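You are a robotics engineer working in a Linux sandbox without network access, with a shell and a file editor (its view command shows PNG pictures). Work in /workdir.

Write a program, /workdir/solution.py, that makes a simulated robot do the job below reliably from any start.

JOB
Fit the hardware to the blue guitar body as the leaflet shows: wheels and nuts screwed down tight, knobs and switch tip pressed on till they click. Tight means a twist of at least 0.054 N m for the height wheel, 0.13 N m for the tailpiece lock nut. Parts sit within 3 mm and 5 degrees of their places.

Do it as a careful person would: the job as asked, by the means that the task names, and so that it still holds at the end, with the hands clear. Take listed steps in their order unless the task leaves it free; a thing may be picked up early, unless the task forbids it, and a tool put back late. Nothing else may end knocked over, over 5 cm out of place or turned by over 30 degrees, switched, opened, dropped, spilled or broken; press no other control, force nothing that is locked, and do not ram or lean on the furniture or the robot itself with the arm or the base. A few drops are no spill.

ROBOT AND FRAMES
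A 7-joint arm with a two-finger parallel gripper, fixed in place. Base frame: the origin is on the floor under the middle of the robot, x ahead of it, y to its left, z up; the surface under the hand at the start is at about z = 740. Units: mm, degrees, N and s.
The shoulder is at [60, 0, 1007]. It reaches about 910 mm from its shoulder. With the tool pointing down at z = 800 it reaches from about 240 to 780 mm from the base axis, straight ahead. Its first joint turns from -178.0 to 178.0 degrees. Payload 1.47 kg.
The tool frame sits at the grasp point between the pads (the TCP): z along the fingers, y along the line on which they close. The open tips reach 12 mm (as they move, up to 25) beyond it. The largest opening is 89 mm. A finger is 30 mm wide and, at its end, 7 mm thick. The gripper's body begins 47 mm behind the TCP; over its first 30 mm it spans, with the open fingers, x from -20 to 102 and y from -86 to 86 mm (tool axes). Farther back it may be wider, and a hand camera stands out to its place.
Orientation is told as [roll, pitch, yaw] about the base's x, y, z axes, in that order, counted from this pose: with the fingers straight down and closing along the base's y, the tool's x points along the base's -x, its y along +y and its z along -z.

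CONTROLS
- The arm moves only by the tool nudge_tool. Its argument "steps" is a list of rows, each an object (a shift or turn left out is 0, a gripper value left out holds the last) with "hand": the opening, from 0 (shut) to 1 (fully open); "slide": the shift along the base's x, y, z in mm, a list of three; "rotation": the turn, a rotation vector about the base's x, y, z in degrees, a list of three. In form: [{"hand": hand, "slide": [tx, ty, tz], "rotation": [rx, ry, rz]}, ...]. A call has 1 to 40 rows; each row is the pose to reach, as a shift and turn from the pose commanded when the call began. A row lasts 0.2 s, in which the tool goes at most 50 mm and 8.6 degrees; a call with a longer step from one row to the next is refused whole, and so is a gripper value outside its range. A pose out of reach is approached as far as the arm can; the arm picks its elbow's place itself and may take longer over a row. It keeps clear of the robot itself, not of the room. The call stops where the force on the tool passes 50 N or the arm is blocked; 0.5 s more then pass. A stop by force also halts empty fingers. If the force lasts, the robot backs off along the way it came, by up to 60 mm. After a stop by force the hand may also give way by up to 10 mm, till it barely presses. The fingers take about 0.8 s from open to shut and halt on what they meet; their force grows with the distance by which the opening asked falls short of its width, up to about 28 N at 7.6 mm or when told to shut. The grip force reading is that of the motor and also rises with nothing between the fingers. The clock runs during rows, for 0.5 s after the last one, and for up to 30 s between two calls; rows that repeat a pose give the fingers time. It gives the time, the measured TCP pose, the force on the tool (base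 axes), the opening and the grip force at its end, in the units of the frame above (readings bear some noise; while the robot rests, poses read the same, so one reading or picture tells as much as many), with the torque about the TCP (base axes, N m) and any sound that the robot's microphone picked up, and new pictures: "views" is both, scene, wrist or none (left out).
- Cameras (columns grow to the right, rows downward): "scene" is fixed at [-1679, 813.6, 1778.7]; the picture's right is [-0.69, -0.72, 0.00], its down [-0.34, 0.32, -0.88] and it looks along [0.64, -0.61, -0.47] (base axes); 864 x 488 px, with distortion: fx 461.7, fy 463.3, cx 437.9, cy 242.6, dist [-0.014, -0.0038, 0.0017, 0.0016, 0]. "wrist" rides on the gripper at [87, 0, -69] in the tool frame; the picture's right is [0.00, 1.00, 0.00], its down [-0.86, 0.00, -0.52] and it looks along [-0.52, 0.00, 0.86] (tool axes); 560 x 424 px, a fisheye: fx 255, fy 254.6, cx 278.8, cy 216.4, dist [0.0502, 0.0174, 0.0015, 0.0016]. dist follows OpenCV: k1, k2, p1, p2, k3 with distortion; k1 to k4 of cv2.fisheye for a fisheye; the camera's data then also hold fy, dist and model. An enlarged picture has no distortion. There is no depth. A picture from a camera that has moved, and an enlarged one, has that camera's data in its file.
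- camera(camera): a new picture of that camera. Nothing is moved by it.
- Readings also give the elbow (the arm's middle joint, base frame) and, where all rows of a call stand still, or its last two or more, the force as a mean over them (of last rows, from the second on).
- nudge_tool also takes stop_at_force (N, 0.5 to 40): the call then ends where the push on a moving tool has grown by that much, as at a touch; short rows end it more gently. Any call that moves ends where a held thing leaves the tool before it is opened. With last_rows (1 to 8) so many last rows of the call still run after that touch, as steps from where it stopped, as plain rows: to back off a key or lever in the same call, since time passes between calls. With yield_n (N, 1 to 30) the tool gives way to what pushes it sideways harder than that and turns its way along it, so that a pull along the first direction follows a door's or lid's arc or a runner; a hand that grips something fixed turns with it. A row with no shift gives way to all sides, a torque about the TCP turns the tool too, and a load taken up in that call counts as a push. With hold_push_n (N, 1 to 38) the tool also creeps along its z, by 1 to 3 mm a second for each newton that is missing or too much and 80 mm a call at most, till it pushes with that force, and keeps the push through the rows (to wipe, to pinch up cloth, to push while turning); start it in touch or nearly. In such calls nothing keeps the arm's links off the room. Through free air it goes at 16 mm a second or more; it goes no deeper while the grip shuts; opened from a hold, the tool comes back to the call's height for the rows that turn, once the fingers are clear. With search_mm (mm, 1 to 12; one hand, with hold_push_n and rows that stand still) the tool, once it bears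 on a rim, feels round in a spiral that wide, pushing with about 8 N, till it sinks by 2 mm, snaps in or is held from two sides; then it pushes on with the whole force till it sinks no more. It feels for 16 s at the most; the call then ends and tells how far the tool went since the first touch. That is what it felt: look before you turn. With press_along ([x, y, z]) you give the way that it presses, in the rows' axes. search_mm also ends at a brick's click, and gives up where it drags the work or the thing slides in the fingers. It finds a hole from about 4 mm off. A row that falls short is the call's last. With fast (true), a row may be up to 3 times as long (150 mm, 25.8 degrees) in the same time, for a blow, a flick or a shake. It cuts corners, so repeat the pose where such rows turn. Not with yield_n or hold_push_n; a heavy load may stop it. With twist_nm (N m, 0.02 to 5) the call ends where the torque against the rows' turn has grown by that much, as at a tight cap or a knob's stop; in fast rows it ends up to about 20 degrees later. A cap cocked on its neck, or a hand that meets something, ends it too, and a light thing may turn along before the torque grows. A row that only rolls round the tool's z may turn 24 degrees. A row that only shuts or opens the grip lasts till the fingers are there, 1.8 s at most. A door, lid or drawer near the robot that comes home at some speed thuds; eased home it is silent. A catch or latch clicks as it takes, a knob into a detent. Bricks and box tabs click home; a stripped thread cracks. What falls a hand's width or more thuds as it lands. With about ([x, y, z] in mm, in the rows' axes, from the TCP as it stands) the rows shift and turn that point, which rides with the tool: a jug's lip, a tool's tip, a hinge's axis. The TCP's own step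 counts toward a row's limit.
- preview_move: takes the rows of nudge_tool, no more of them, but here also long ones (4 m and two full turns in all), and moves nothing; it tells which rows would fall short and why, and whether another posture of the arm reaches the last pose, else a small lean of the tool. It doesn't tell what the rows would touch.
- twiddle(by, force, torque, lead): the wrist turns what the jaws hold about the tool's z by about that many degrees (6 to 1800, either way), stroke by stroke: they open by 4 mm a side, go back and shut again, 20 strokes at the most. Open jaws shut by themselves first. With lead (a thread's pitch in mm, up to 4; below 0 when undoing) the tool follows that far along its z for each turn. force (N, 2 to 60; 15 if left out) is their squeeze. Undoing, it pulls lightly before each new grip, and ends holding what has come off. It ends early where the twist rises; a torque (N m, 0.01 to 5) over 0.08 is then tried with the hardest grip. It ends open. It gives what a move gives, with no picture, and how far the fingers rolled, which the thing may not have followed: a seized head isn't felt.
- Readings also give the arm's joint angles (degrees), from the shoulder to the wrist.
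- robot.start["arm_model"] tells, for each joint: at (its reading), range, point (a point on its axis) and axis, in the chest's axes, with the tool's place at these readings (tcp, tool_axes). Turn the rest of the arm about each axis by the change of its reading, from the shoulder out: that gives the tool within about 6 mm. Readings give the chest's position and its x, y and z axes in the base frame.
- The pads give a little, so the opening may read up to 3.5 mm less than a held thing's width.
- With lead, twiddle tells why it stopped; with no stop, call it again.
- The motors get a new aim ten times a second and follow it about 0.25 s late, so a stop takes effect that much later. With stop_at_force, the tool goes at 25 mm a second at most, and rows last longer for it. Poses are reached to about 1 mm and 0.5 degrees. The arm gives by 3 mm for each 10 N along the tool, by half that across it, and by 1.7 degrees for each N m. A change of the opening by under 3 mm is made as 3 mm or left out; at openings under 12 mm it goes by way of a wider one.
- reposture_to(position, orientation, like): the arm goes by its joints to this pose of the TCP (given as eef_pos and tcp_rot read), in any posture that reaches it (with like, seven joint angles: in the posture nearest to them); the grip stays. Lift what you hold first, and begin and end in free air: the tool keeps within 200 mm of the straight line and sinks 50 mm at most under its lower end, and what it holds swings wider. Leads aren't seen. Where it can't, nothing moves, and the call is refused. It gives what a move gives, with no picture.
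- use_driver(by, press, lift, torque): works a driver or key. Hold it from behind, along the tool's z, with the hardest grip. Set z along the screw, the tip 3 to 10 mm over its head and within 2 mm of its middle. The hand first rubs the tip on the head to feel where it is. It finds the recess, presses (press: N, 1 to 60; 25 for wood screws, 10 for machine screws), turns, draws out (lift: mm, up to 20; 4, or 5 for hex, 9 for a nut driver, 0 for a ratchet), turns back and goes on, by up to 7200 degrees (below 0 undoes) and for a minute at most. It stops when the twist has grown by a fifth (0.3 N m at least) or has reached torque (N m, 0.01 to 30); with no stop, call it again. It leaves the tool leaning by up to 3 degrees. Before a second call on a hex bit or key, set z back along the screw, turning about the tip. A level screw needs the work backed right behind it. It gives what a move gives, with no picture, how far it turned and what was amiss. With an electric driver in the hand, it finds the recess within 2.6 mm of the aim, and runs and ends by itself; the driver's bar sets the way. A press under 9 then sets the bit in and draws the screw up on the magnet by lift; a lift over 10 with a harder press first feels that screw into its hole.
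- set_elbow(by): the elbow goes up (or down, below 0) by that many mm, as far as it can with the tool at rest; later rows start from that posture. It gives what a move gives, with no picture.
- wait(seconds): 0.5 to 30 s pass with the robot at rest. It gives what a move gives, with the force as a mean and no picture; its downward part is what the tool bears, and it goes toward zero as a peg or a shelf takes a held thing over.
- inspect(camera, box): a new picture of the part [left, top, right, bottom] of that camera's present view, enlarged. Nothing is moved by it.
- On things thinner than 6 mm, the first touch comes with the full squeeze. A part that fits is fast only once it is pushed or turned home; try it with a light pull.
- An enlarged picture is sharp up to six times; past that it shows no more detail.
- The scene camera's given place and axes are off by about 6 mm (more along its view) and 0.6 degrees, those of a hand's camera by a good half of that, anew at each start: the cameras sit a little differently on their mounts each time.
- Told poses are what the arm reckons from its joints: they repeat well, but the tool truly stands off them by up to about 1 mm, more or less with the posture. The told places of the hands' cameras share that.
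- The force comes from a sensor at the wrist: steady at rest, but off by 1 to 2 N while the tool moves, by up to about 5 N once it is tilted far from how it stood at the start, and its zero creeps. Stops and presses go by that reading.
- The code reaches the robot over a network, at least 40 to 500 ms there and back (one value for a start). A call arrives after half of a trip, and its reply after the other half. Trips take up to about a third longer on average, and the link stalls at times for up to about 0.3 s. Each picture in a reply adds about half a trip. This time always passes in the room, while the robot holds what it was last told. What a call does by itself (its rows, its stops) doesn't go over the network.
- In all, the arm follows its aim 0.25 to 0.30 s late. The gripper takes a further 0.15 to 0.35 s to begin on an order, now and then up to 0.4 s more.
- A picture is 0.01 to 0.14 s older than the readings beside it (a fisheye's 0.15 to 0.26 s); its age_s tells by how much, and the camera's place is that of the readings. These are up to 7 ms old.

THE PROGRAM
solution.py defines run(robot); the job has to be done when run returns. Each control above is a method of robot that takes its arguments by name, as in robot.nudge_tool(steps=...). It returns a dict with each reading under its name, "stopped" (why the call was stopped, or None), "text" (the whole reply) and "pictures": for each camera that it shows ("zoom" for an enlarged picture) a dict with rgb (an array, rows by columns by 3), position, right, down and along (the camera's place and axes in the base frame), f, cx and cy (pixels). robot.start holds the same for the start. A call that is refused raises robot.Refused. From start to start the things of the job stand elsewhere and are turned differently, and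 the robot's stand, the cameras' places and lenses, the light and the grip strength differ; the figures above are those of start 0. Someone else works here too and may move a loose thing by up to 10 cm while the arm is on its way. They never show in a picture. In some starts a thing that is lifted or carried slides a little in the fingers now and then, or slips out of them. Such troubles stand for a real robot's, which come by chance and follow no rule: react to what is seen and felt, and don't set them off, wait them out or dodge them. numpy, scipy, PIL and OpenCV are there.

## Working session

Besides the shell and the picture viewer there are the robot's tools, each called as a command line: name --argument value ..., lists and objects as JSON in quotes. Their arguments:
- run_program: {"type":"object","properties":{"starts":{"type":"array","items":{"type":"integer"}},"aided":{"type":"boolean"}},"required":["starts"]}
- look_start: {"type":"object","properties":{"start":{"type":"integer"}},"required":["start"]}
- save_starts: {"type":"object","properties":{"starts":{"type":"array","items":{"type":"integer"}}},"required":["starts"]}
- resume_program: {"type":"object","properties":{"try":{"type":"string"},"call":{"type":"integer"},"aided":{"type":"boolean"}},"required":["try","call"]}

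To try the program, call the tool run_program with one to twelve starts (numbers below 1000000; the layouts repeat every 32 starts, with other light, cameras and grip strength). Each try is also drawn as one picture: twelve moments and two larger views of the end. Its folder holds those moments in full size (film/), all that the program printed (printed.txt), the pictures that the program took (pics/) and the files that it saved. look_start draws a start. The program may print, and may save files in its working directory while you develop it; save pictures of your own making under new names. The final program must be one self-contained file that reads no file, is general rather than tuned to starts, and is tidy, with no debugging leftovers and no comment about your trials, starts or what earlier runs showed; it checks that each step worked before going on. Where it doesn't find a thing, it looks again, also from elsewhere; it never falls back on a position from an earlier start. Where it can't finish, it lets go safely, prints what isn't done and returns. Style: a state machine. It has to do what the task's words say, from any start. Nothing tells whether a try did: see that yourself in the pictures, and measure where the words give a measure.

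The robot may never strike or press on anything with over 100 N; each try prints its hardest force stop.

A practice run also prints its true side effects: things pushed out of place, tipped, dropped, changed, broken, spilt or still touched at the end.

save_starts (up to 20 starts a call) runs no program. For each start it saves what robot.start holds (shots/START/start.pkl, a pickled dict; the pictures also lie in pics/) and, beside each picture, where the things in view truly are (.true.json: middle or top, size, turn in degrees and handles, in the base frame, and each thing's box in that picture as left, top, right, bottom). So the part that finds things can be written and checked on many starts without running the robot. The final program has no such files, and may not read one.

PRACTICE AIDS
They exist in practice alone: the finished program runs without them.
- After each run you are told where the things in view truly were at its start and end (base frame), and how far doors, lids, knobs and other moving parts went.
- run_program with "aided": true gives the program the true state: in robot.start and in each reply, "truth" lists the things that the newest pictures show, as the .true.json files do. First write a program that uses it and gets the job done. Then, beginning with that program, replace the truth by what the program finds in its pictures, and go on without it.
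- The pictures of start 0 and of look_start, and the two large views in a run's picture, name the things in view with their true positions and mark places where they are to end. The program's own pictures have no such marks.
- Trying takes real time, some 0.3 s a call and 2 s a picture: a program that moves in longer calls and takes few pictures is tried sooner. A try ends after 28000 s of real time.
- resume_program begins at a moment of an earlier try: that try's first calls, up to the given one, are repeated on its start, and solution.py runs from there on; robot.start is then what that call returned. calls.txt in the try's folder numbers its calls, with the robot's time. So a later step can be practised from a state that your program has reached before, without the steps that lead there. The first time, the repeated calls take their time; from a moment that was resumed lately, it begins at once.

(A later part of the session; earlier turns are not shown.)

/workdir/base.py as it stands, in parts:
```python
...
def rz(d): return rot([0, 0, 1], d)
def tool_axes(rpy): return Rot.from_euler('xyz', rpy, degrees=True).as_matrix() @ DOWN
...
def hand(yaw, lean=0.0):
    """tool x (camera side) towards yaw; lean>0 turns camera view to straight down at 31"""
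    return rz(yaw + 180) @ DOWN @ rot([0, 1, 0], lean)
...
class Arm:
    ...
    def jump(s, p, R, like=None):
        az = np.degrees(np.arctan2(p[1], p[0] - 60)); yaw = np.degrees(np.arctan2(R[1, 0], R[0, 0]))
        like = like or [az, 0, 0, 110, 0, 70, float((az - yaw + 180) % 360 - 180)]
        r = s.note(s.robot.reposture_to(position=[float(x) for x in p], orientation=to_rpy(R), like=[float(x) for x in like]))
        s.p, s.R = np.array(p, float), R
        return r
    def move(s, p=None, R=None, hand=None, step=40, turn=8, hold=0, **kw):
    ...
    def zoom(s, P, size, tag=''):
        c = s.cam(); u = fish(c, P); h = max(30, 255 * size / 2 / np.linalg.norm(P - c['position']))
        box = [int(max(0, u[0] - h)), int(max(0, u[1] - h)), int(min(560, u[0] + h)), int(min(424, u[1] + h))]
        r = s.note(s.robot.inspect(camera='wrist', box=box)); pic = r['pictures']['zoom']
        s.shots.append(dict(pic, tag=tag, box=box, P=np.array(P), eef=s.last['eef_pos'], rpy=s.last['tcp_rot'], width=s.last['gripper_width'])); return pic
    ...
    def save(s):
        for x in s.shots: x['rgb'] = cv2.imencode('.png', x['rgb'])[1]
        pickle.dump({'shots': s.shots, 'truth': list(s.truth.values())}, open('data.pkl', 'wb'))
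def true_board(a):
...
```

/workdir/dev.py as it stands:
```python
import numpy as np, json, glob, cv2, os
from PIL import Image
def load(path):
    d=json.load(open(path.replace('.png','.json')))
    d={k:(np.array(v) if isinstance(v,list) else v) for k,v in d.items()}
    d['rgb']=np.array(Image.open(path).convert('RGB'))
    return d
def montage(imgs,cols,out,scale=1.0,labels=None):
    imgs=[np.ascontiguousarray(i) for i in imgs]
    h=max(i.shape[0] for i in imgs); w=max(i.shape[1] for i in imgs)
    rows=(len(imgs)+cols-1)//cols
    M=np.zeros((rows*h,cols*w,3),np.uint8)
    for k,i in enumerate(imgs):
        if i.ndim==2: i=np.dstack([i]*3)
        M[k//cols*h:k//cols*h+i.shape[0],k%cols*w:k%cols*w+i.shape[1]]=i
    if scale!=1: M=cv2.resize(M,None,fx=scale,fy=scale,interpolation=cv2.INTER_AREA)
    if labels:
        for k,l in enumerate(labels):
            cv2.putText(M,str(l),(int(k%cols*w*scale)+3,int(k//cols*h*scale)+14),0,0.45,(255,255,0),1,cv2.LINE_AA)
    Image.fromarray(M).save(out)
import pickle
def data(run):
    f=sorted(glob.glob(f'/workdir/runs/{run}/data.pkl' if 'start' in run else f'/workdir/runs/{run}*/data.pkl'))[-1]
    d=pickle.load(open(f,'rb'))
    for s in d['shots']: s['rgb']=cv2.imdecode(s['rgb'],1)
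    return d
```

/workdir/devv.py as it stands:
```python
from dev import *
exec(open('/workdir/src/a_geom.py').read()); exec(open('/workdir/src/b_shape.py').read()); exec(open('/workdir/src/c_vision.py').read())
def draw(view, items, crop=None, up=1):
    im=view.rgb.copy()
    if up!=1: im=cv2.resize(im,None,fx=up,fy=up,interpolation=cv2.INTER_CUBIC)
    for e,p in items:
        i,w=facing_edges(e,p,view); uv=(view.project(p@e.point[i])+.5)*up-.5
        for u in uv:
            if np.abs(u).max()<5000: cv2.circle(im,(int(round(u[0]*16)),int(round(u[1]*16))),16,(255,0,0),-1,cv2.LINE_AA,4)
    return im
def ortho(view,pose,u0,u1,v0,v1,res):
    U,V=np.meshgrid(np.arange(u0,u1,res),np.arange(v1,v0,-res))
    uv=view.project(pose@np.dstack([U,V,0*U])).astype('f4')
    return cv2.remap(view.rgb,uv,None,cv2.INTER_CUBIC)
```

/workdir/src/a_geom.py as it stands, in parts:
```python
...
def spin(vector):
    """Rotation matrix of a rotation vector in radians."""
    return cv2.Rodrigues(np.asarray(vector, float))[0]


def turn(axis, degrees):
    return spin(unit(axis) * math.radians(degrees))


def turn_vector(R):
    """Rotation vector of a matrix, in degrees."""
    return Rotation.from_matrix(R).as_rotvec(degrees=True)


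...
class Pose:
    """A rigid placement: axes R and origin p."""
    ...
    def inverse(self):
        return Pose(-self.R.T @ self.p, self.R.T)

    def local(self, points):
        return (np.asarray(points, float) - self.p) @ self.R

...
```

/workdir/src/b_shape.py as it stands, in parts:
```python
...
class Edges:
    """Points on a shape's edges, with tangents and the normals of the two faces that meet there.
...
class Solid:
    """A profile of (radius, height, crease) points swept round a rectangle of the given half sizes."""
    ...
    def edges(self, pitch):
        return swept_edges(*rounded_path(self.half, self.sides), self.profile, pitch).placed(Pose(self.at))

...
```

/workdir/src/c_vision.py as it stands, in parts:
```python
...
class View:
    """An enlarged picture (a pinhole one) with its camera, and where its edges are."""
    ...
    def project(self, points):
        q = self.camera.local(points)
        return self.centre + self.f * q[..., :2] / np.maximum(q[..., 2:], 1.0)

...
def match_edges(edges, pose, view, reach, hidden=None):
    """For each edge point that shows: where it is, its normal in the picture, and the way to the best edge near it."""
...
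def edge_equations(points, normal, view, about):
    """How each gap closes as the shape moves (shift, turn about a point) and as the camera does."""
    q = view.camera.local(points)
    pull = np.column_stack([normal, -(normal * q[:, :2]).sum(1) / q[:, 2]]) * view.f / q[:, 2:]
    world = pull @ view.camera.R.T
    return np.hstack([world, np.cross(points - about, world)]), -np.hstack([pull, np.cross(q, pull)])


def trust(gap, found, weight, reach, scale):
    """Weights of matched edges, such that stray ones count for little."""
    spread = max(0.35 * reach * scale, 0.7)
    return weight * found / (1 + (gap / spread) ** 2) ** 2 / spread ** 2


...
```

View /tmp/a.png

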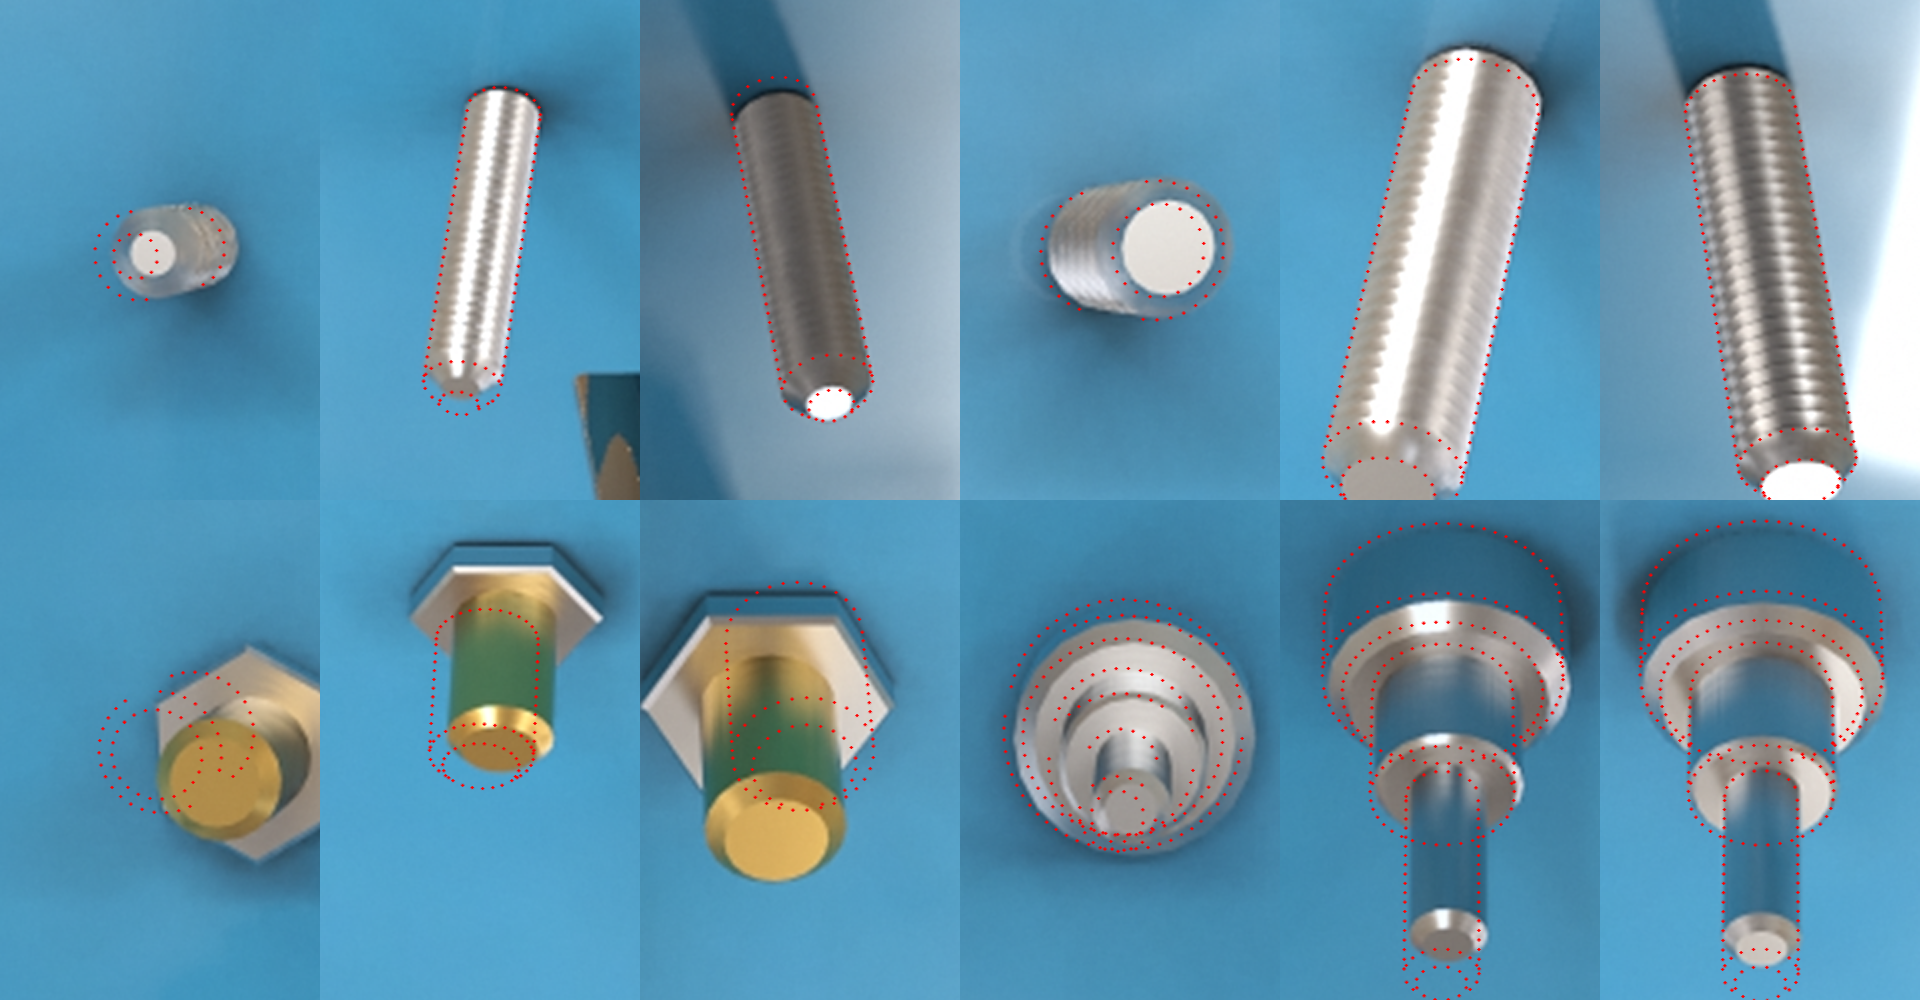

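```bash
cd /workdir; cat > p_close.py <<'E'
def run(robot):
    a = Arm(robot)
    c, yaw = true_board(a)
    B = lambda u, v, z: np.r_[c + rz(yaw)[:2, :2] @ [u, v], z]
    a.jump(B(10,0,980), hand(yaw+90-150))
    for k in range(7):
        r = a.move(R=hand(yaw+90-150+50*k), turn=20, hold=2); print(r['eef_pos'], r['tcp_rot'], r['joint angles'])
        a.zoom(B(-100,25,800), 170, f'A{k}'); a.zoom(B(48,0,800), 150, f'B{k}'); a.zoom(B(110,-98,800), 130, f'C{k}')
        a.zoom(B(0,0,800), 470, f'D{k}')
    a.move(R=hand(yaw+180), turn=20)
    a.move(B(0,20,850), hold=1)
    for h in (1, .8, .6, .4, .2, .1, 0):
        r = a.move(hand=h, hold=3); print(h, r['gripper_width'], r['finger_force'])
        a.zoom(a.p + a.R @ [0,0,18], 130 if h > .5 else 80, 'fingers')
    a.move(B(0,20,900), hand(yaw+90))
    a.move(B(-240,-60,900))
    for h in (0,.1,.2,.4,.6,.8,1):
        a.move(B(-240,-60,783 if h<.7 else 779), hand=h, hold=3)
        r = a.move(B(-240,-60,755), step=1, stop_at_force=3); r2 = robot.wait(seconds=.5)
        print(h, r['gripper_width'], r['eef_pos'], r['contact_force'], r2['eef_pos'], r2['contact_force'], r['time'])
        if h==0: print(r['text']); a.zoom(a.p+[0,0,-22], 70, 'touch')
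        a.move(B(-240,-60,785))
    a.save()
E
cat base.py p_close.py > solution.py
```

```text
(no output)
```

run_program --starts '[12]' --aided true

```text
start 12: the program ran to its end; ended at 93 s after 83 calls; force stops 0; side effects: none; picture: runs/011_start12/film.png
truly, at the start (base frame, mm): gold humbucker middle [527.0, 368.0, 766.0], turned -156.0 degrees; pickup ring middle [436.0, 340.0, 764.0], turned -90.0 degrees; black humbucker middle [551.0, 260.0, 766.0], turned -90.0 degrees; pickup ring middle [436.0, 260.0, 764.0], turned -90.0 degrees; saddle bridge middle [319.0, 354.0, 760.0], turned 31.0 degrees; tailpiece middle [321.0, 270.0, 758.0], turned -90.0 degrees; tailpiece spacer middle [368.0, -340.0, 765.0], turned -90.0 degrees; tailpiece spacer middle [368.0, -395.0, 765.0], turned -90.0 degrees; switch ring middle [336.0, -465.0, 762.0], turned -90.0 degrees; height wheel middle [311.0, -340.0, 764.0], turned -90.0 degrees; tailpiece lock nut middle [326.0, -305.0, 758.0], turned 107.0 degrees; height wheel middle [311.0, -395.0, 764.0], turned -90.0 degrees; tailpiece lock nut middle [437.0, -385.0, 758.0], turned -40.0 degrees; amber speed knob middle [274.0, -402.0, 760.0], turned -1.0 degrees; amber speed knob middle [407.0, -332.0, 760.0], turned -46.0 degrees; black speed knob middle [455.0, -315.0, 760.0], turned -117.0 degrees
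truly, at the end (base frame, mm): pickup ring middle [436.0, 340.0, 764.0], turned -90.0 degrees; black humbucker middle [551.0, 260.0, 766.0], turned -90.0 degrees; pickup ring middle [436.0, 260.0, 764.0], turned -90.0 degrees; saddle bridge middle [319.0, 354.0, 760.0], turned 31.0 degrees; tailpiece middle [321.0, 270.0, 758.0], turned -90.0 degrees; switch ring middle [336.0, -465.0, 762.0], turned -90.0 degrees; amber speed knob middle [274.0, -402.0, 760.0], turned -1.0 degrees; amber speed knob middle [407.0, -332.0, 760.0], turned -46.0 degrees; black speed knob middle [455.0, -315.0, 760.0], turned -117.0 degrees; body work board middle [436.0, -65.0, 752.0], turned -90.0 degrees; guitar body middle [435.0, -66.0, 788.0], turned -90.0 degrees; vibrato handle middle [343.0, 133.0, 446.0], turned -90.0 degrees; flannel middle [715.0, 234.0, 760.0], its own corners [[710.0, 336.0, 741.0], [649.0, 226.0, 742.0], [720.0, 109.0, 754.0], [785.0, 330.0, 741.0]], 30% lying open; vibrato work board middle [443.0, -65.0, 440.0], turned -90.0 degrees
[435.7, -74.7, 979.9] [0.2, 0.1, 30.0] [-23.8, -17.3, 11.4, 132.1, 3.8, 65.2, 135.5]
[435.9, -74.9, 979.7] [-0.1, 0.0, 80.1] [-17.3, -17.2, 5.5, 132.3, 1.8, 64.7, 87.1]
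[435.9, -74.6, 979.8] [0.0, 0.0, 130.1] [-10.8, -17.0, -0.4, 132.3, -0.1, 64.8, 38.8]
[435.8, -75.0, 979.6] [0.1, 0.0, -179.9] [-4.4, -17.1, -6.3, 132.3, -2.1, 64.8, -9.6]
[435.7, -74.8, 979.7] [0.1, -0.1, -130.0] [2.1, -17.5, -12.1, 132.3, -4.1, 64.9, -57.7]
[435.8, -74.9, 979.5] [0.1, -0.1, -80.1] [8.8, -18.1, -18.2, 132.4, -6.3, 64.9, -105.8]
[435.5, -74.9, 980.0] [0.1, -0.1, -30.1] [16.0, -19.1, -24.7, 132.3, -8.6, 65.3, -153.8]
1 88.7 0.1
0.8 70.9 0.1
0.6 52.8 0.1
0.4 35.9 0.0
0.2 18.1 0.0
0.1 8.0 0.1
0 0.0 22.8
0 0.0 [376.8, 174.9, 777.7] [0.6, 0.2, 0.3] [376.7, 174.9, 777.7] [0.4, 0.3, 0.4] 53.1
time: 53.1
eef_pos: [376.8, 174.9, 777.7]
tcp_rot: [0.2, 0.1, 179.9]
contact_force: [0.6, 0.2, 0.3]
wrist_torque: [0.0, 0.06, -0.01]
gripper_width: 0.0
finger_force: 22.4
joint angles: [17.0, 2.5, 11.8, 151.3, -1.6, 26.2, 30.3]
elbow: [117.9, 29.1, 1297.1]
joints allow a turn about the tool's z of: [140.0, -200.0]
chest position: [-0.1, 0.0, 1006.8]
chest axes: [[1.0, 0.0, 0.0], [0.0, 1.0, 0.0], [0.0, 0.0, 1.0]]
stopped in row 8: the force on the tool changed by as much as was asked; the commanded pose now lies on the row's line, as far along as the tool got
0.1 10.1 [376.0, 174.2, 778.5] [0.1, 0.1, 0.3] [376.0, 174.3, 778.5] [0.0, 0.1, 0.3] 59.2
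0.2 18.1 [375.4, 175.5, 778.5] [0.1, 0.2, 0.6] [375.4, 175.5, 778.5] [-0.1, 0.2, 0.4] 64.9
0.4 35.9 [376.2, 175.4, 777.9] [0.2, -0.2, 0.4] [376.3, 175.5, 777.9] [0.3, 0.0, 0.2] 70.8
0.6 52.8 [376.1, 174.7, 775.6] [0.2, 0.1, 0.7] [376.0, 174.8, 775.6] [0.1, 0.3, 0.3] 77.1
0.8 70.9 [376.0, 174.8, 771.8] [0.2, 0.3, 0.4] [376.0, 174.9, 771.9] [0.2, 0.2, 0.4] 83.5
1 88.7 [376.5, 175.0, 765.5] [0.0, -0.2, 0.6] [376.5, 175.1, 765.5] [-0.1, -0.3, 0.8] 91.0
```

```bash
cd /workdir; head -12 runs/011_start12/printed.txt
```

```text
[435.7, -74.7, 979.9] [0.2, 0.1, 30.0] [-23.8, -17.3, 11.4, 132.1, 3.8, 65.2, 135.5]
[435.9, -74.9, 979.7] [-0.1, 0.0, 80.1] [-17.3, -17.2, 5.5, 132.3, 1.8, 64.7, 87.1]
[435.9, -74.6, 979.8] [0.0, 0.0, 130.1] [-10.8, -17.0, -0.4, 132.3, -0.1, 64.8, 38.8]
[435.8, -75.0, 979.6] [0.1, 0.0, -179.9] [-4.4, -17.1, -6.3, 132.3, -2.1, 64.8, -9.6]
[435.7, -74.8, 979.7] [0.1, -0.1, -130.0] [2.1, -17.5, -12.1, 132.3, -4.1, 64.9, -57.7]
[435.8, -74.9, 979.5] [0.1, -0.1, -80.1] [8.8, -18.1, -18.2, 132.4, -6.3, 64.9, -105.8]
[435.5, -74.9, 980.0] [0.1, -0.1, -30.1] [16.0, -19.1, -24.7, 132.3, -8.6, 65.3, -153.8]
1 88.7 0.1
0.8 70.9 0.1
0.6 52.8 0.1
0.4 35.9 0.0
0.2 18.1 0.0
```

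```bash
cd /workdir
cat > cal3.py <<'E'
from devv import *
np.set_printoptions(precision=2,suppress=True,linewidth=200)
x1=np.load('x1.npy'); mount=Pose(x1[:3],spin(np.radians(x1[3:6]))); body=Pose(x1[6:9],turn(Z,x1[9]))
S=data('011')['shots']; S0=data('010')['shots']
groups=[[s for s in S if s['tag'] in (f'A{k}',f'B{k}',f'C{k}')] for k in range(7)]
for a,b in ((4,8),(8,12),(15,19),(19,23),(26,30),(30,34),(13,15),(24,26),(35,37)): groups.append(S0[a:b])
V=[[View(s,mount) for s in g] for g in groups]
names=['cavn','cavb','post1','post2','stud1','stud2','pot1','pot2','pot3','pot4','switch']
uv=np.array([(-91,0),(11,0),(55,37),(55,-37),(99,41),(99,-41),(70.5,-85),(121,-73.5),(99,-124),(150,-108),(-111.5,84)],float)
# params: uv(22), cavw, cavl, post h, post rt, stud h, stud rt, pot h, pot rt, pot ch
x=np.r_[uv.ravel(),19.8,35.8, 19.5,1.1, 25.5,2.0, 11,2.2,.8, 24,1.1]
def circ(r,z,n=24):
    a=np.arange(n)*2*np.pi/n; c,s=np.cos(a),np.sin(a); o=0*a
    return np.column_stack([r*c,r*s,o+z,-s,c,o,o,o,o+1,o,o,o+1,o+1])
def rect(a,b):
    t=np.linspace(-.92,.92,24); o=0*t; R=[]
    for s in (1,-1):
        R.append(np.column_stack([o+s*a,t*b,o,o,o+1,o,o,o,o+1,o,o,o+1,o+1])); R.append(np.column_stack([t*a,o+s*b,o,o+1,o,o,o,o,o+1,o,o,o+1,o+1]))
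    return np.vstack(R)
def sil(r,z0,z1):
    e=Solid([(r,z0,0),(r,z1,0)]).edges(1.).rows
    return e[np.abs(e[:,5])>.9]
SP,SS,SK,SW=sil(2,0,17),sil(3,0,23),sil(3,3,9),sil(1.75,14,22)
def model(x):
    out=[]
    for k,n in enumerate(names):
        r={'cav':lambda:rect(x[22],x[23]),'pos':lambda:np.vstack([circ(x[25],x[24]),SP]),'stu':lambda:np.vstack([circ(x[27],x[26]),SS]),
           'pot':lambda:np.vstack([circ(x[29],x[28]),circ(3,x[28]-x[30]),SK]),'swi':lambda:np.vstack([circ(x[32],x[31]),SW])}[n[:3]]().copy()
        r[:,:2]+=x[2*k:2*k+2]; out.append(r)
    return Edges(np.vstack(out))
from scipy.spatial import cKDTree
cams=np.zeros((len(V),6)); NP=len(x)
def setcams():
    for g,c in zip(V,cams):
        for v in g: v.camera=v.told@mount@Pose(c[:3],spin(c[3:]))
for it,reach in enumerate([2.5,2.5,2,2,1.5,1.5,1,1,1,.7,.7,.5,.5,.4,.4,.4]):
    setcams(); e=model(x); tree=cKDTree(e.point)
    dP=[]
    for k in range(NP):
        y=x.copy(); y[k]+=1e-3; dP.append((model(y).point-e.point)/1e-3)
    dP=np.array(dP); N=NP+6*len(V)+6; H=np.zeros((N,N)); g=np.zeros(N); med=[]
    for gi,grp in enumerate(V):
        m=[]
        for v in grp:
            pts,n,gap,found,w,sc=match_edges(e,body,v,reach)
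            idx=tree.query(body.local(pts))[1]
            Jo,Jc=edge_equations(pts,n,v,body.p); J=np.zeros((len(pts),N))
            J[:,:NP]=np.einsum('kni,ni->nk',dP[:,idx]@body.R.T,Jo[:,:3]); J[:,NP+6*gi:NP+6*gi+6]=Jc; J[:,-6:]=Jo
            t=trust(gap,found,w,reach,sc); H+=J.T@(J*t[:,None]); g+=J.T@(t*gap); m+=list(np.abs(gap/sc))
        med.append(np.median(m))
    pr=np.r_[np.full(NP,1e-2),np.tile([20,20,20,1e6,1e6,1e6],len(V)),np.full(6,1e-3)]
    if it<2: pr[22:NP]=1e6
    pr[[0,1,3]]=1e9
    H+=np.diag(pr); g[NP:-6]-=pr[NP:-6]*cams.ravel()
    d=np.linalg.solve(H,g); x+=d[:NP]; cams+=d[NP:-6].reshape(-1,6); body=Pose(body.p+d[-6:-3],spin(d[-3:])@body.R)
setcams()
print(dict(zip(names,x[:22].reshape(-1,2).round(2).tolist()))); print(x[22:]); print(np.array(med)); print(body.p,turn_vector(body.R))
print(np.c_[cams[:,:3],np.degrees(cams[:,3:])])
pickle.dump((x,cams,body.p,body.R,[(g[0].camera.p,g[0].camera.R) for g in V]),open('x3.pkl','wb'))
E
python3 cal3.py
```

```text
{'cavn': [-91.0, -0.0], 'cavb': [10.92, 0.0], 'post1': [54.86, 36.97], 'post2': [54.83, -36.93], 'stud1': [98.85, 40.97], 'stud2': [98.82, -40.93], 'pot1': [70.82, -87.71], 'pot2': [121.81, -74.02], 'pot3': [98.64, -124.26], 'pot4': [150.36, -108.56], 'switch': [-110.94, 83.89]}
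[19.85 35.82 19.17  0.97 26.14  1.97 10.41  2.72  0.25 22.26  1.16]
[0.09 0.11 0.09 0.1  0.08 0.11 0.11 0.04 0.31 0.02 0.26 0.03 0.27 0.03 0.04 0.04]
[436.29 -64.24 796.89] [  0.09  -0.14 -90.24]
[[-0.14  0.25  0.03  0.01 -0.03 -0.02]
 [-0.42  0.03 -0.01 -0.04 -0.02 -0.03]
 [-0.4   0.18 -0.13 -0.06 -0.01  0.02]
 [-0.03  0.26  0.03 -0.03 -0.06 -0.05]
 [-0.08  0.33  0.18  0.03 -0.03 -0.  ]
 [-0.27  0.07  0.13 -0.04  0.06 -0.02]
 [-0.09  0.17  0.32 -0.01 -0.03 -0.05]
 [-0.21  0.22  0.05 -0.03 -0.01  0.04]
 [ 0.08  0.1   0.06 -0.02  0.02 -0.02]
 [ 0.26 -0.01  0.09 -0.04 -0.06 -0.05]
 [ 0.31  0.09 -0.21 -0.04  0.07 -0.01]
 [-0.16  0.11  0.17 -0.05 -0.   -0.02]
 [-0.1  -0.37 -0.15  0.06 -0.03 -0.  ]
 [-0.16 -0.28 -0.09  0.03 -0.03  0.01]
 [-0.19  0.04  0.   -0.   -0.05 -0.03]
 [ 0.29 -0.03  0.18 -0.08  0.02 -0.04]]
```

```bash
cd /workdir && sed -i 's/(70.5,-85),(121,-73.5),(99,-124),(150,-108),(-111.5,84)/(71,-86),(122,-74),(99,-124),(151,-108),(-111,84)/; s/19.5,1.1, 25.5,2.0, 11,2.2,.8, 24,1.1/19.2,1., 26,2.0, 12,2.2,.8, 23,1.15/' cal3.py && cat >> cal3.py <<'E'
ims=[]; e=model(x)
for gi,k,j in ((7,0,2),(9,0,2),(11,2,4),(8,0,6),(10,0,6),(12,0,6),(8,3,9),(10,3,9),(12,3,9),(10,1,7),(12,2,8),(9,3,5)):
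    v=V[gi][k]; u=v.project(body@[*x[2*j:2*j+2],10]).astype(int); im=cv2.copyMakeBorder(draw(v,[(e,body)],up=2),300,300,300,300,0)
    ims.append(im[2*u[1]+100:2*u[1]+500,2*u[0]+160:2*u[0]+440])
montage(ims,6,'/tmp/a.png',1)
E
python3 cal3.py | head -4
```

```text
{'cavn': [-91.0, -0.0], 'cavb': [10.98, 0.0], 'post1': [54.94, 36.99], 'post2': [54.91, -36.96], 'stud1': [98.95, 40.99], 'stud2': [98.93, -40.96], 'pot1': [70.96, -87.96], 'pot2': [122.92, -75.97], 'pot3': [98.55, -124.3], 'pot4': [150.67, -108.32], 'switch': [-110.96, 83.93]}
[19.86 35.84 19.2   0.97 26.19  1.97 11.21  2.17  0.95 22.28  1.16]
[0.07 0.08 0.07 0.08 0.07 0.1  0.09 0.03 0.09 0.02 0.07 0.02 0.08 0.03 0.04 0.04]
[436.3  -64.29 796.77] [  0.09  -0.13 -90.23]
```

View /tmp/a.png

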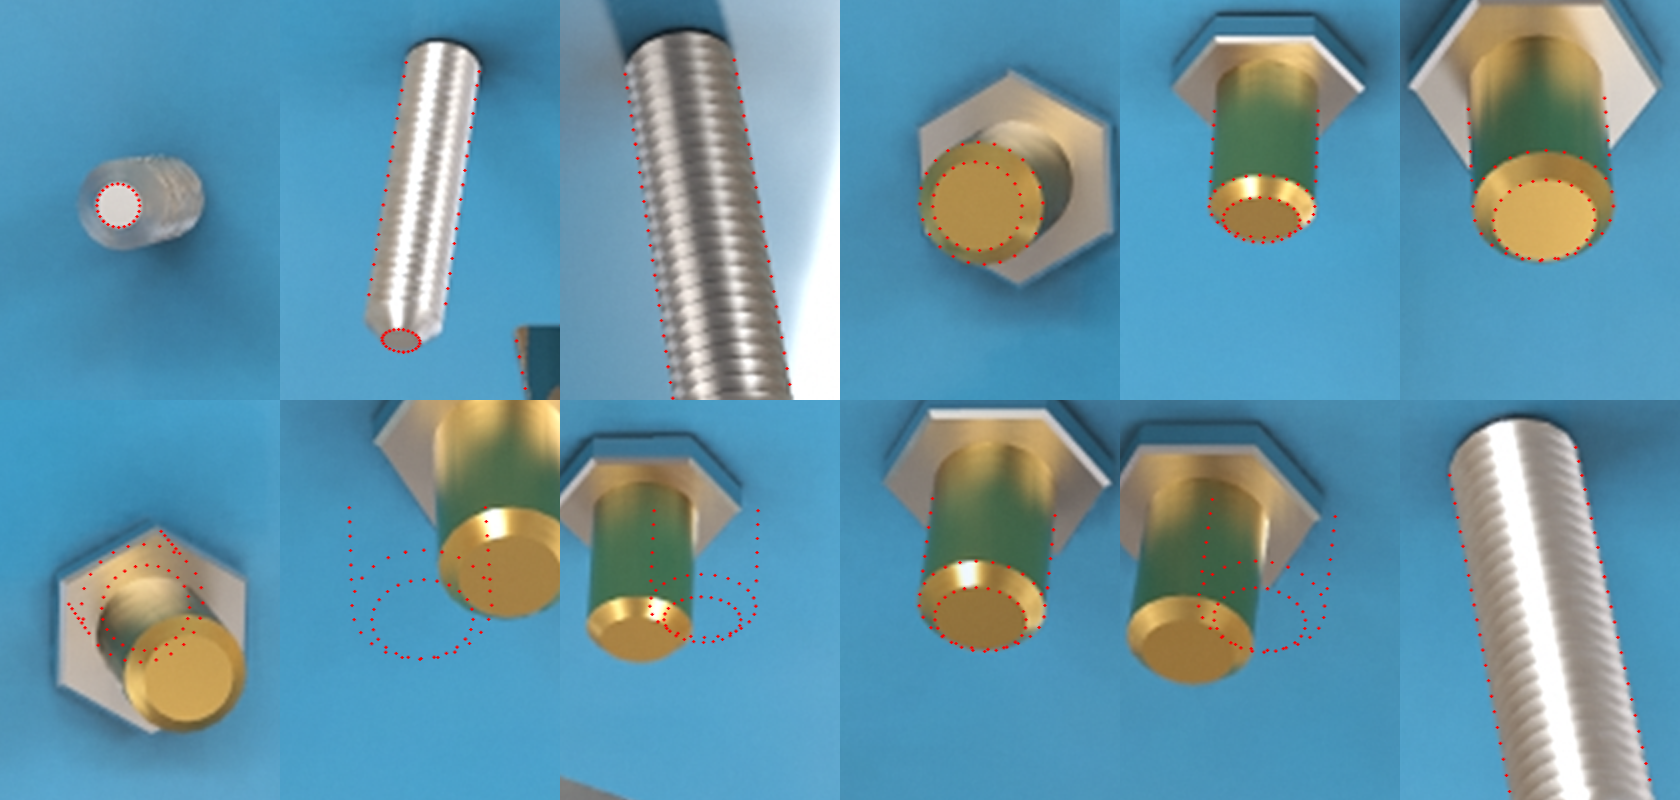

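```bash
cd /workdir && sed -i 's/(71,-86),(122,-74),(99,-124),(151,-108),(-111,84)/(71,-88),(123,-76),(101,-128),(153,-112),(-111,84)/; s/19.2,1., 26,2.0, 12,2.2,.8, 23,1.15/19.2,1., 26,2.0, 11.2,2.2,.9, 22.3,1.15/' cal3.py && python3 cal3.py | head -4
cat > cal4.py <<'E'
from devv import *
np.set_printoptions(precision=2,suppress=True,linewidth=200)
x,cams,bp,bR,cp=pickle.load(open('x3.pkl','rb')); body=Pose(bp,bR)
S=data('011')['shots']
# mount from the yaw sweep: camera_true = told @ mount, body free
from scipy.optimize import least_squares
told=[View([s for s in S if s['tag']==f'A{k}'][0],Pose()).told for k in range(7)]
S0=data('010')['shots']
told+= [View(S0[a],Pose()).told for a in (4,8,15,19,26,30,13,24,35)]
rel=[body.inverse()@Pose(*c) for c in cp]
def res(y,idx):
    m=Pose(y[:3],spin(np.radians(y[3:6]))); b=Pose(y[6:9],turn(Z,-90)@spin(np.radians(y[9:12]))); o=[]
    for k in idx:
        d=(told[k]@m).inverse()@b@rel[k]; o+=list(d@np.array([0,0,250.])-[0,0,250])+list(turn_vector(d.R)*4)
    return np.array(o)
for idx in (range(16),range(7,16),range(7)):
    r=least_squares(res,np.r_[np.zeros(6),436,-65,797,0,0,0],args=(idx,)); print(r.x, 'rms',r.fun.reshape(-1,6).std(0))
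    if len(idx)==16: y=r.x; print(r.fun.reshape(-1,6)[:,:3].T)
np.save('mount12.npy',y[:6])
ims=[]
for k in range(7):
    v=View([s for s in S if s['tag']==f'D{k}'][0],Pose()); v.camera=Pose(*cp[k])
    o=ortho(v,body,-225.,225,-175,175,.5).astype(float); ims.append(o)
ims=np.array(ims); blue=np.clip((ims[...,2]-ims[...,0]-15)/30,0,1)
med=np.median(ims,0).astype('u1')
Image.fromarray(np.hstack([med,np.dstack([(blue.mean(0)*255).astype('u1')]*3)])).save('/tmp/a.png'); np.save('/tmp/ims.npy',ims.astype('u1'))
E
python3 cal4.py
```

```text
{'cavn': [-91.0, -0.0], 'cavb': [11.0, 0.0], 'post1': [54.96, 36.99], 'post2': [54.94, -36.97], 'stud1': [98.98, 41.0], 'stud2': [98.96, -40.96], 'pot1': [71.0, -87.98], 'pot2': [122.97, -75.97], 'pot3': [100.98, -127.99], 'pot4': [152.97, -111.98], 'switch': [-110.96, 83.94]}
[19.87 35.84 19.21  0.97 26.21  1.97 11.24  2.17  0.94 22.3   1.16]
[0.05 0.06 0.06 0.06 0.06 0.08 0.08 0.03 0.02 0.02 0.03 0.02 0.03 0.03 0.04 0.04]
[436.3  -64.28 796.73] [  0.1   -0.13 -90.23]
[  0.69  -0.5   -2.83  -0.32  -0.13   0.17 436.14 -64.2  796.74   0.14  -0.03  -0.01] rms [0.15 0.18 0.1  0.12 0.2  0.08]
[[-0.02 -0.17 -0.08 -0.01 -0.02  0.13 -0.03 -0.02 -0.28  0.05  0.29  0.17 -0.08 -0.19  0.06  0.21]
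 [-0.09 -0.04  0.29  0.31  0.1   0.08 -0.02  0.02  0.01 -0.13  0.09  0.18 -0.38 -0.25 -0.21  0.04]
 [-0.06 -0.11 -0.16 -0.01  0.06 -0.03  0.2  -0.04  0.1  -0.05 -0.02  0.15 -0.06 -0.03 -0.06  0.13]]
[  0.68  -0.59  -2.79  -0.31  -0.12   0.18 436.15 -64.22 796.7    0.14  -0.04  -0.  ] rms [0.16 0.17 0.09 0.17 0.24 0.06]
[  7.52 -15.21  22.21  -0.32  -2.45   3.96 437.08 -64.26 767.66   0.14  -0.01  -4.46] rms [0.07 0.14 0.1  0.04 0.09 0.07]
```

View /tmp/a.png

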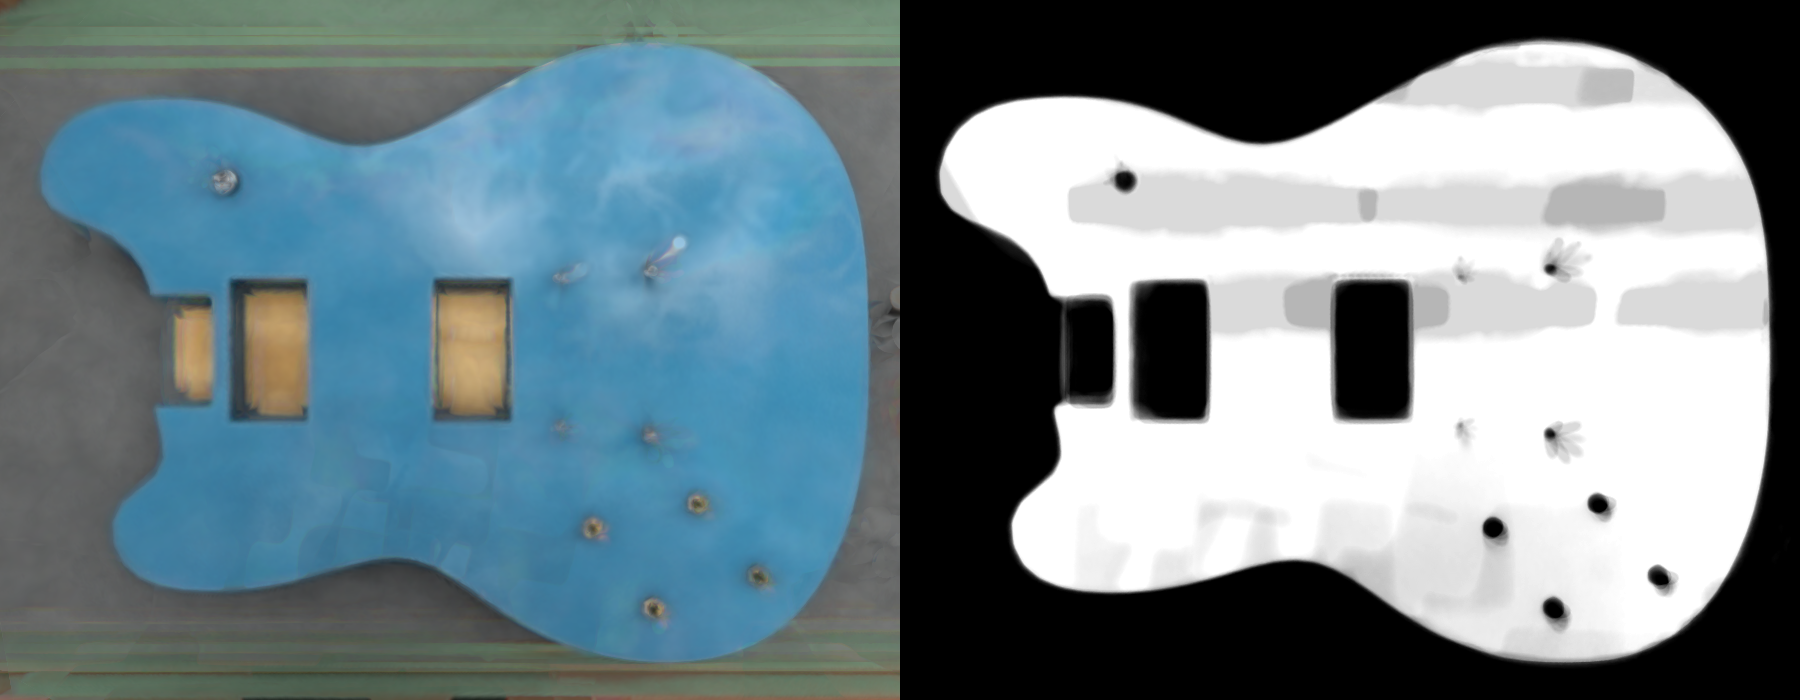

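```bash
cd /workdir
cat > cal5.py <<'E'
from devv import *
np.set_printoptions(precision=2,suppress=True,linewidth=200)
ims=np.load('/tmp/ims.npy').astype(float); blue=np.clip((ims[...,2]-ims[...,0]-15)/30,0,1).mean(0)
m=(cv2.GaussianBlur(blue,(0,0),1)>.45).astype('u1')
c=max(cv2.findContours(m,cv2.RETR_EXTERNAL,cv2.CHAIN_APPROX_NONE)[0],key=len)
a=cv2.approxPolyDP(c,1.3,True)[:,0]; P=np.c_[-225+a[:,0]*.5,175-a[:,1]*.5]
print(len(P),[tuple(int(round(x)) for x in p) for p in P])
y=np.load('mount12.npy'); mount=Pose(y[:3],spin(np.radians(y[3:])))
from base import tool_axes
out=[]
for s in data('011')['shots']:
    if s['tag']!='fingers': continue
    v=View(s,mount); tool=Pose(s['eef'],tool_axes(s['rpy'])); w=s['width']
    print(w,(tool.inverse()@v.camera).p, (tool.inverse()@v.told).p, turn_vector((tool.inverse()@v.told).R))
    if w in (88.7,18.1,0.0):
        # view on the plane x=15 of the tool
        pl=tool@Pose([15,0,0],np.array([[0,0,-1],[1,0,0],[0,-1,0.]]))
        o=ortho(v,pl,-10.+(w/2 if w>30 else -15),40+(w/2 if w>30 else -15),-30,45,.1)
        o=np.clip(255*(o/255.)**.55,0,255).astype('u1')
        for k in range(0,750,50): cv2.line(o,(0,k),(12,k),(255,0,0)); cv2.putText(o,str(k//10-45),(14,k+4),0,.4,(255,0,0))
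        for k in range(0,500,50): cv2.line(o,(k,738),(k,750),(255,0,0)); cv2.putText(o,str(k//10-10-(0 if w>30 else 15)),(k-5,733),0,.4,(255,0,0))
        out.append(o)
montage(out,3,'/tmp/a.png')
E
python3 cal5.py
```

```text
80 [(192, 102), (180, 120), (174, 126), (158, 138), (138, 148), (130, 150), (117, 154), (104, 154), (90, 154), (66, 150), (55, 147), (49, 144), (36, 138), (28, 133), (-13, 112), (-21, 108), (-37, 104), (-48, 103), (-61, 106), (-102, 122), (-124, 126), (-145, 127), (-165, 126), (-179, 122), (-188, 118), (-196, 110), (-204, 98), (-206, 90), (-204, 78), (-201, 72), (-192, 66), (-171, 56), (-162, 49), (-155, 40), (-150, 28), (-144, 26), (-132, 26), (-122, 26), (-120, 24), (-118, 16), (-118, -16), (-120, -24), (-123, -27), (-140, -26), (-142, -25), (-148, -28), (-148, -33), (-145, -48), (-146, -56), (-150, -62), (-165, -76), (-170, -86), (-169, -96), (-164, -106), (-156, -114), (-146, -118), (-132, -120), (-112, -121), (-83, -117), (-37, -105), (-25, -104), (-17, -106), (0, -112), (26, -131), (44, -142), (70, -152), (86, -154), (96, -156), (119, -156), (129, -154), (144, -151), (162, -142), (177, -128), (192, -106), (202, -79), (208, -50), (210, -6), (208, 50), (202, 78), (198, 90)]
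88.7 [ 88.38   0.21 -71.22] [ 86.48  -0.48 -69.05] [-24.45 -24.37  87.6 ]
70.9 [ 88.38   0.21 -71.22] [ 86.48  -0.48 -69.05] [-24.45 -24.36  87.6 ]
52.8 [ 88.38   0.21 -71.22] [ 86.48  -0.48 -69.05] [-24.45 -24.36  87.6 ]
35.9 [ 88.38   0.21 -71.22] [ 86.48  -0.48 -69.05] [-24.44 -24.36  87.6 ]
18.1 [ 88.38   0.21 -71.22] [ 86.48  -0.48 -69.05] [-24.45 -24.36  87.6 ]
8.0 [ 88.38   0.21 -71.22] [ 86.48  -0.48 -69.05] [-24.45 -24.36  87.6 ]
0.0 [ 88.38   0.21 -71.22] [ 86.48  -0.48 -69.05] [-24.45 -24.36  87.6 ]
```

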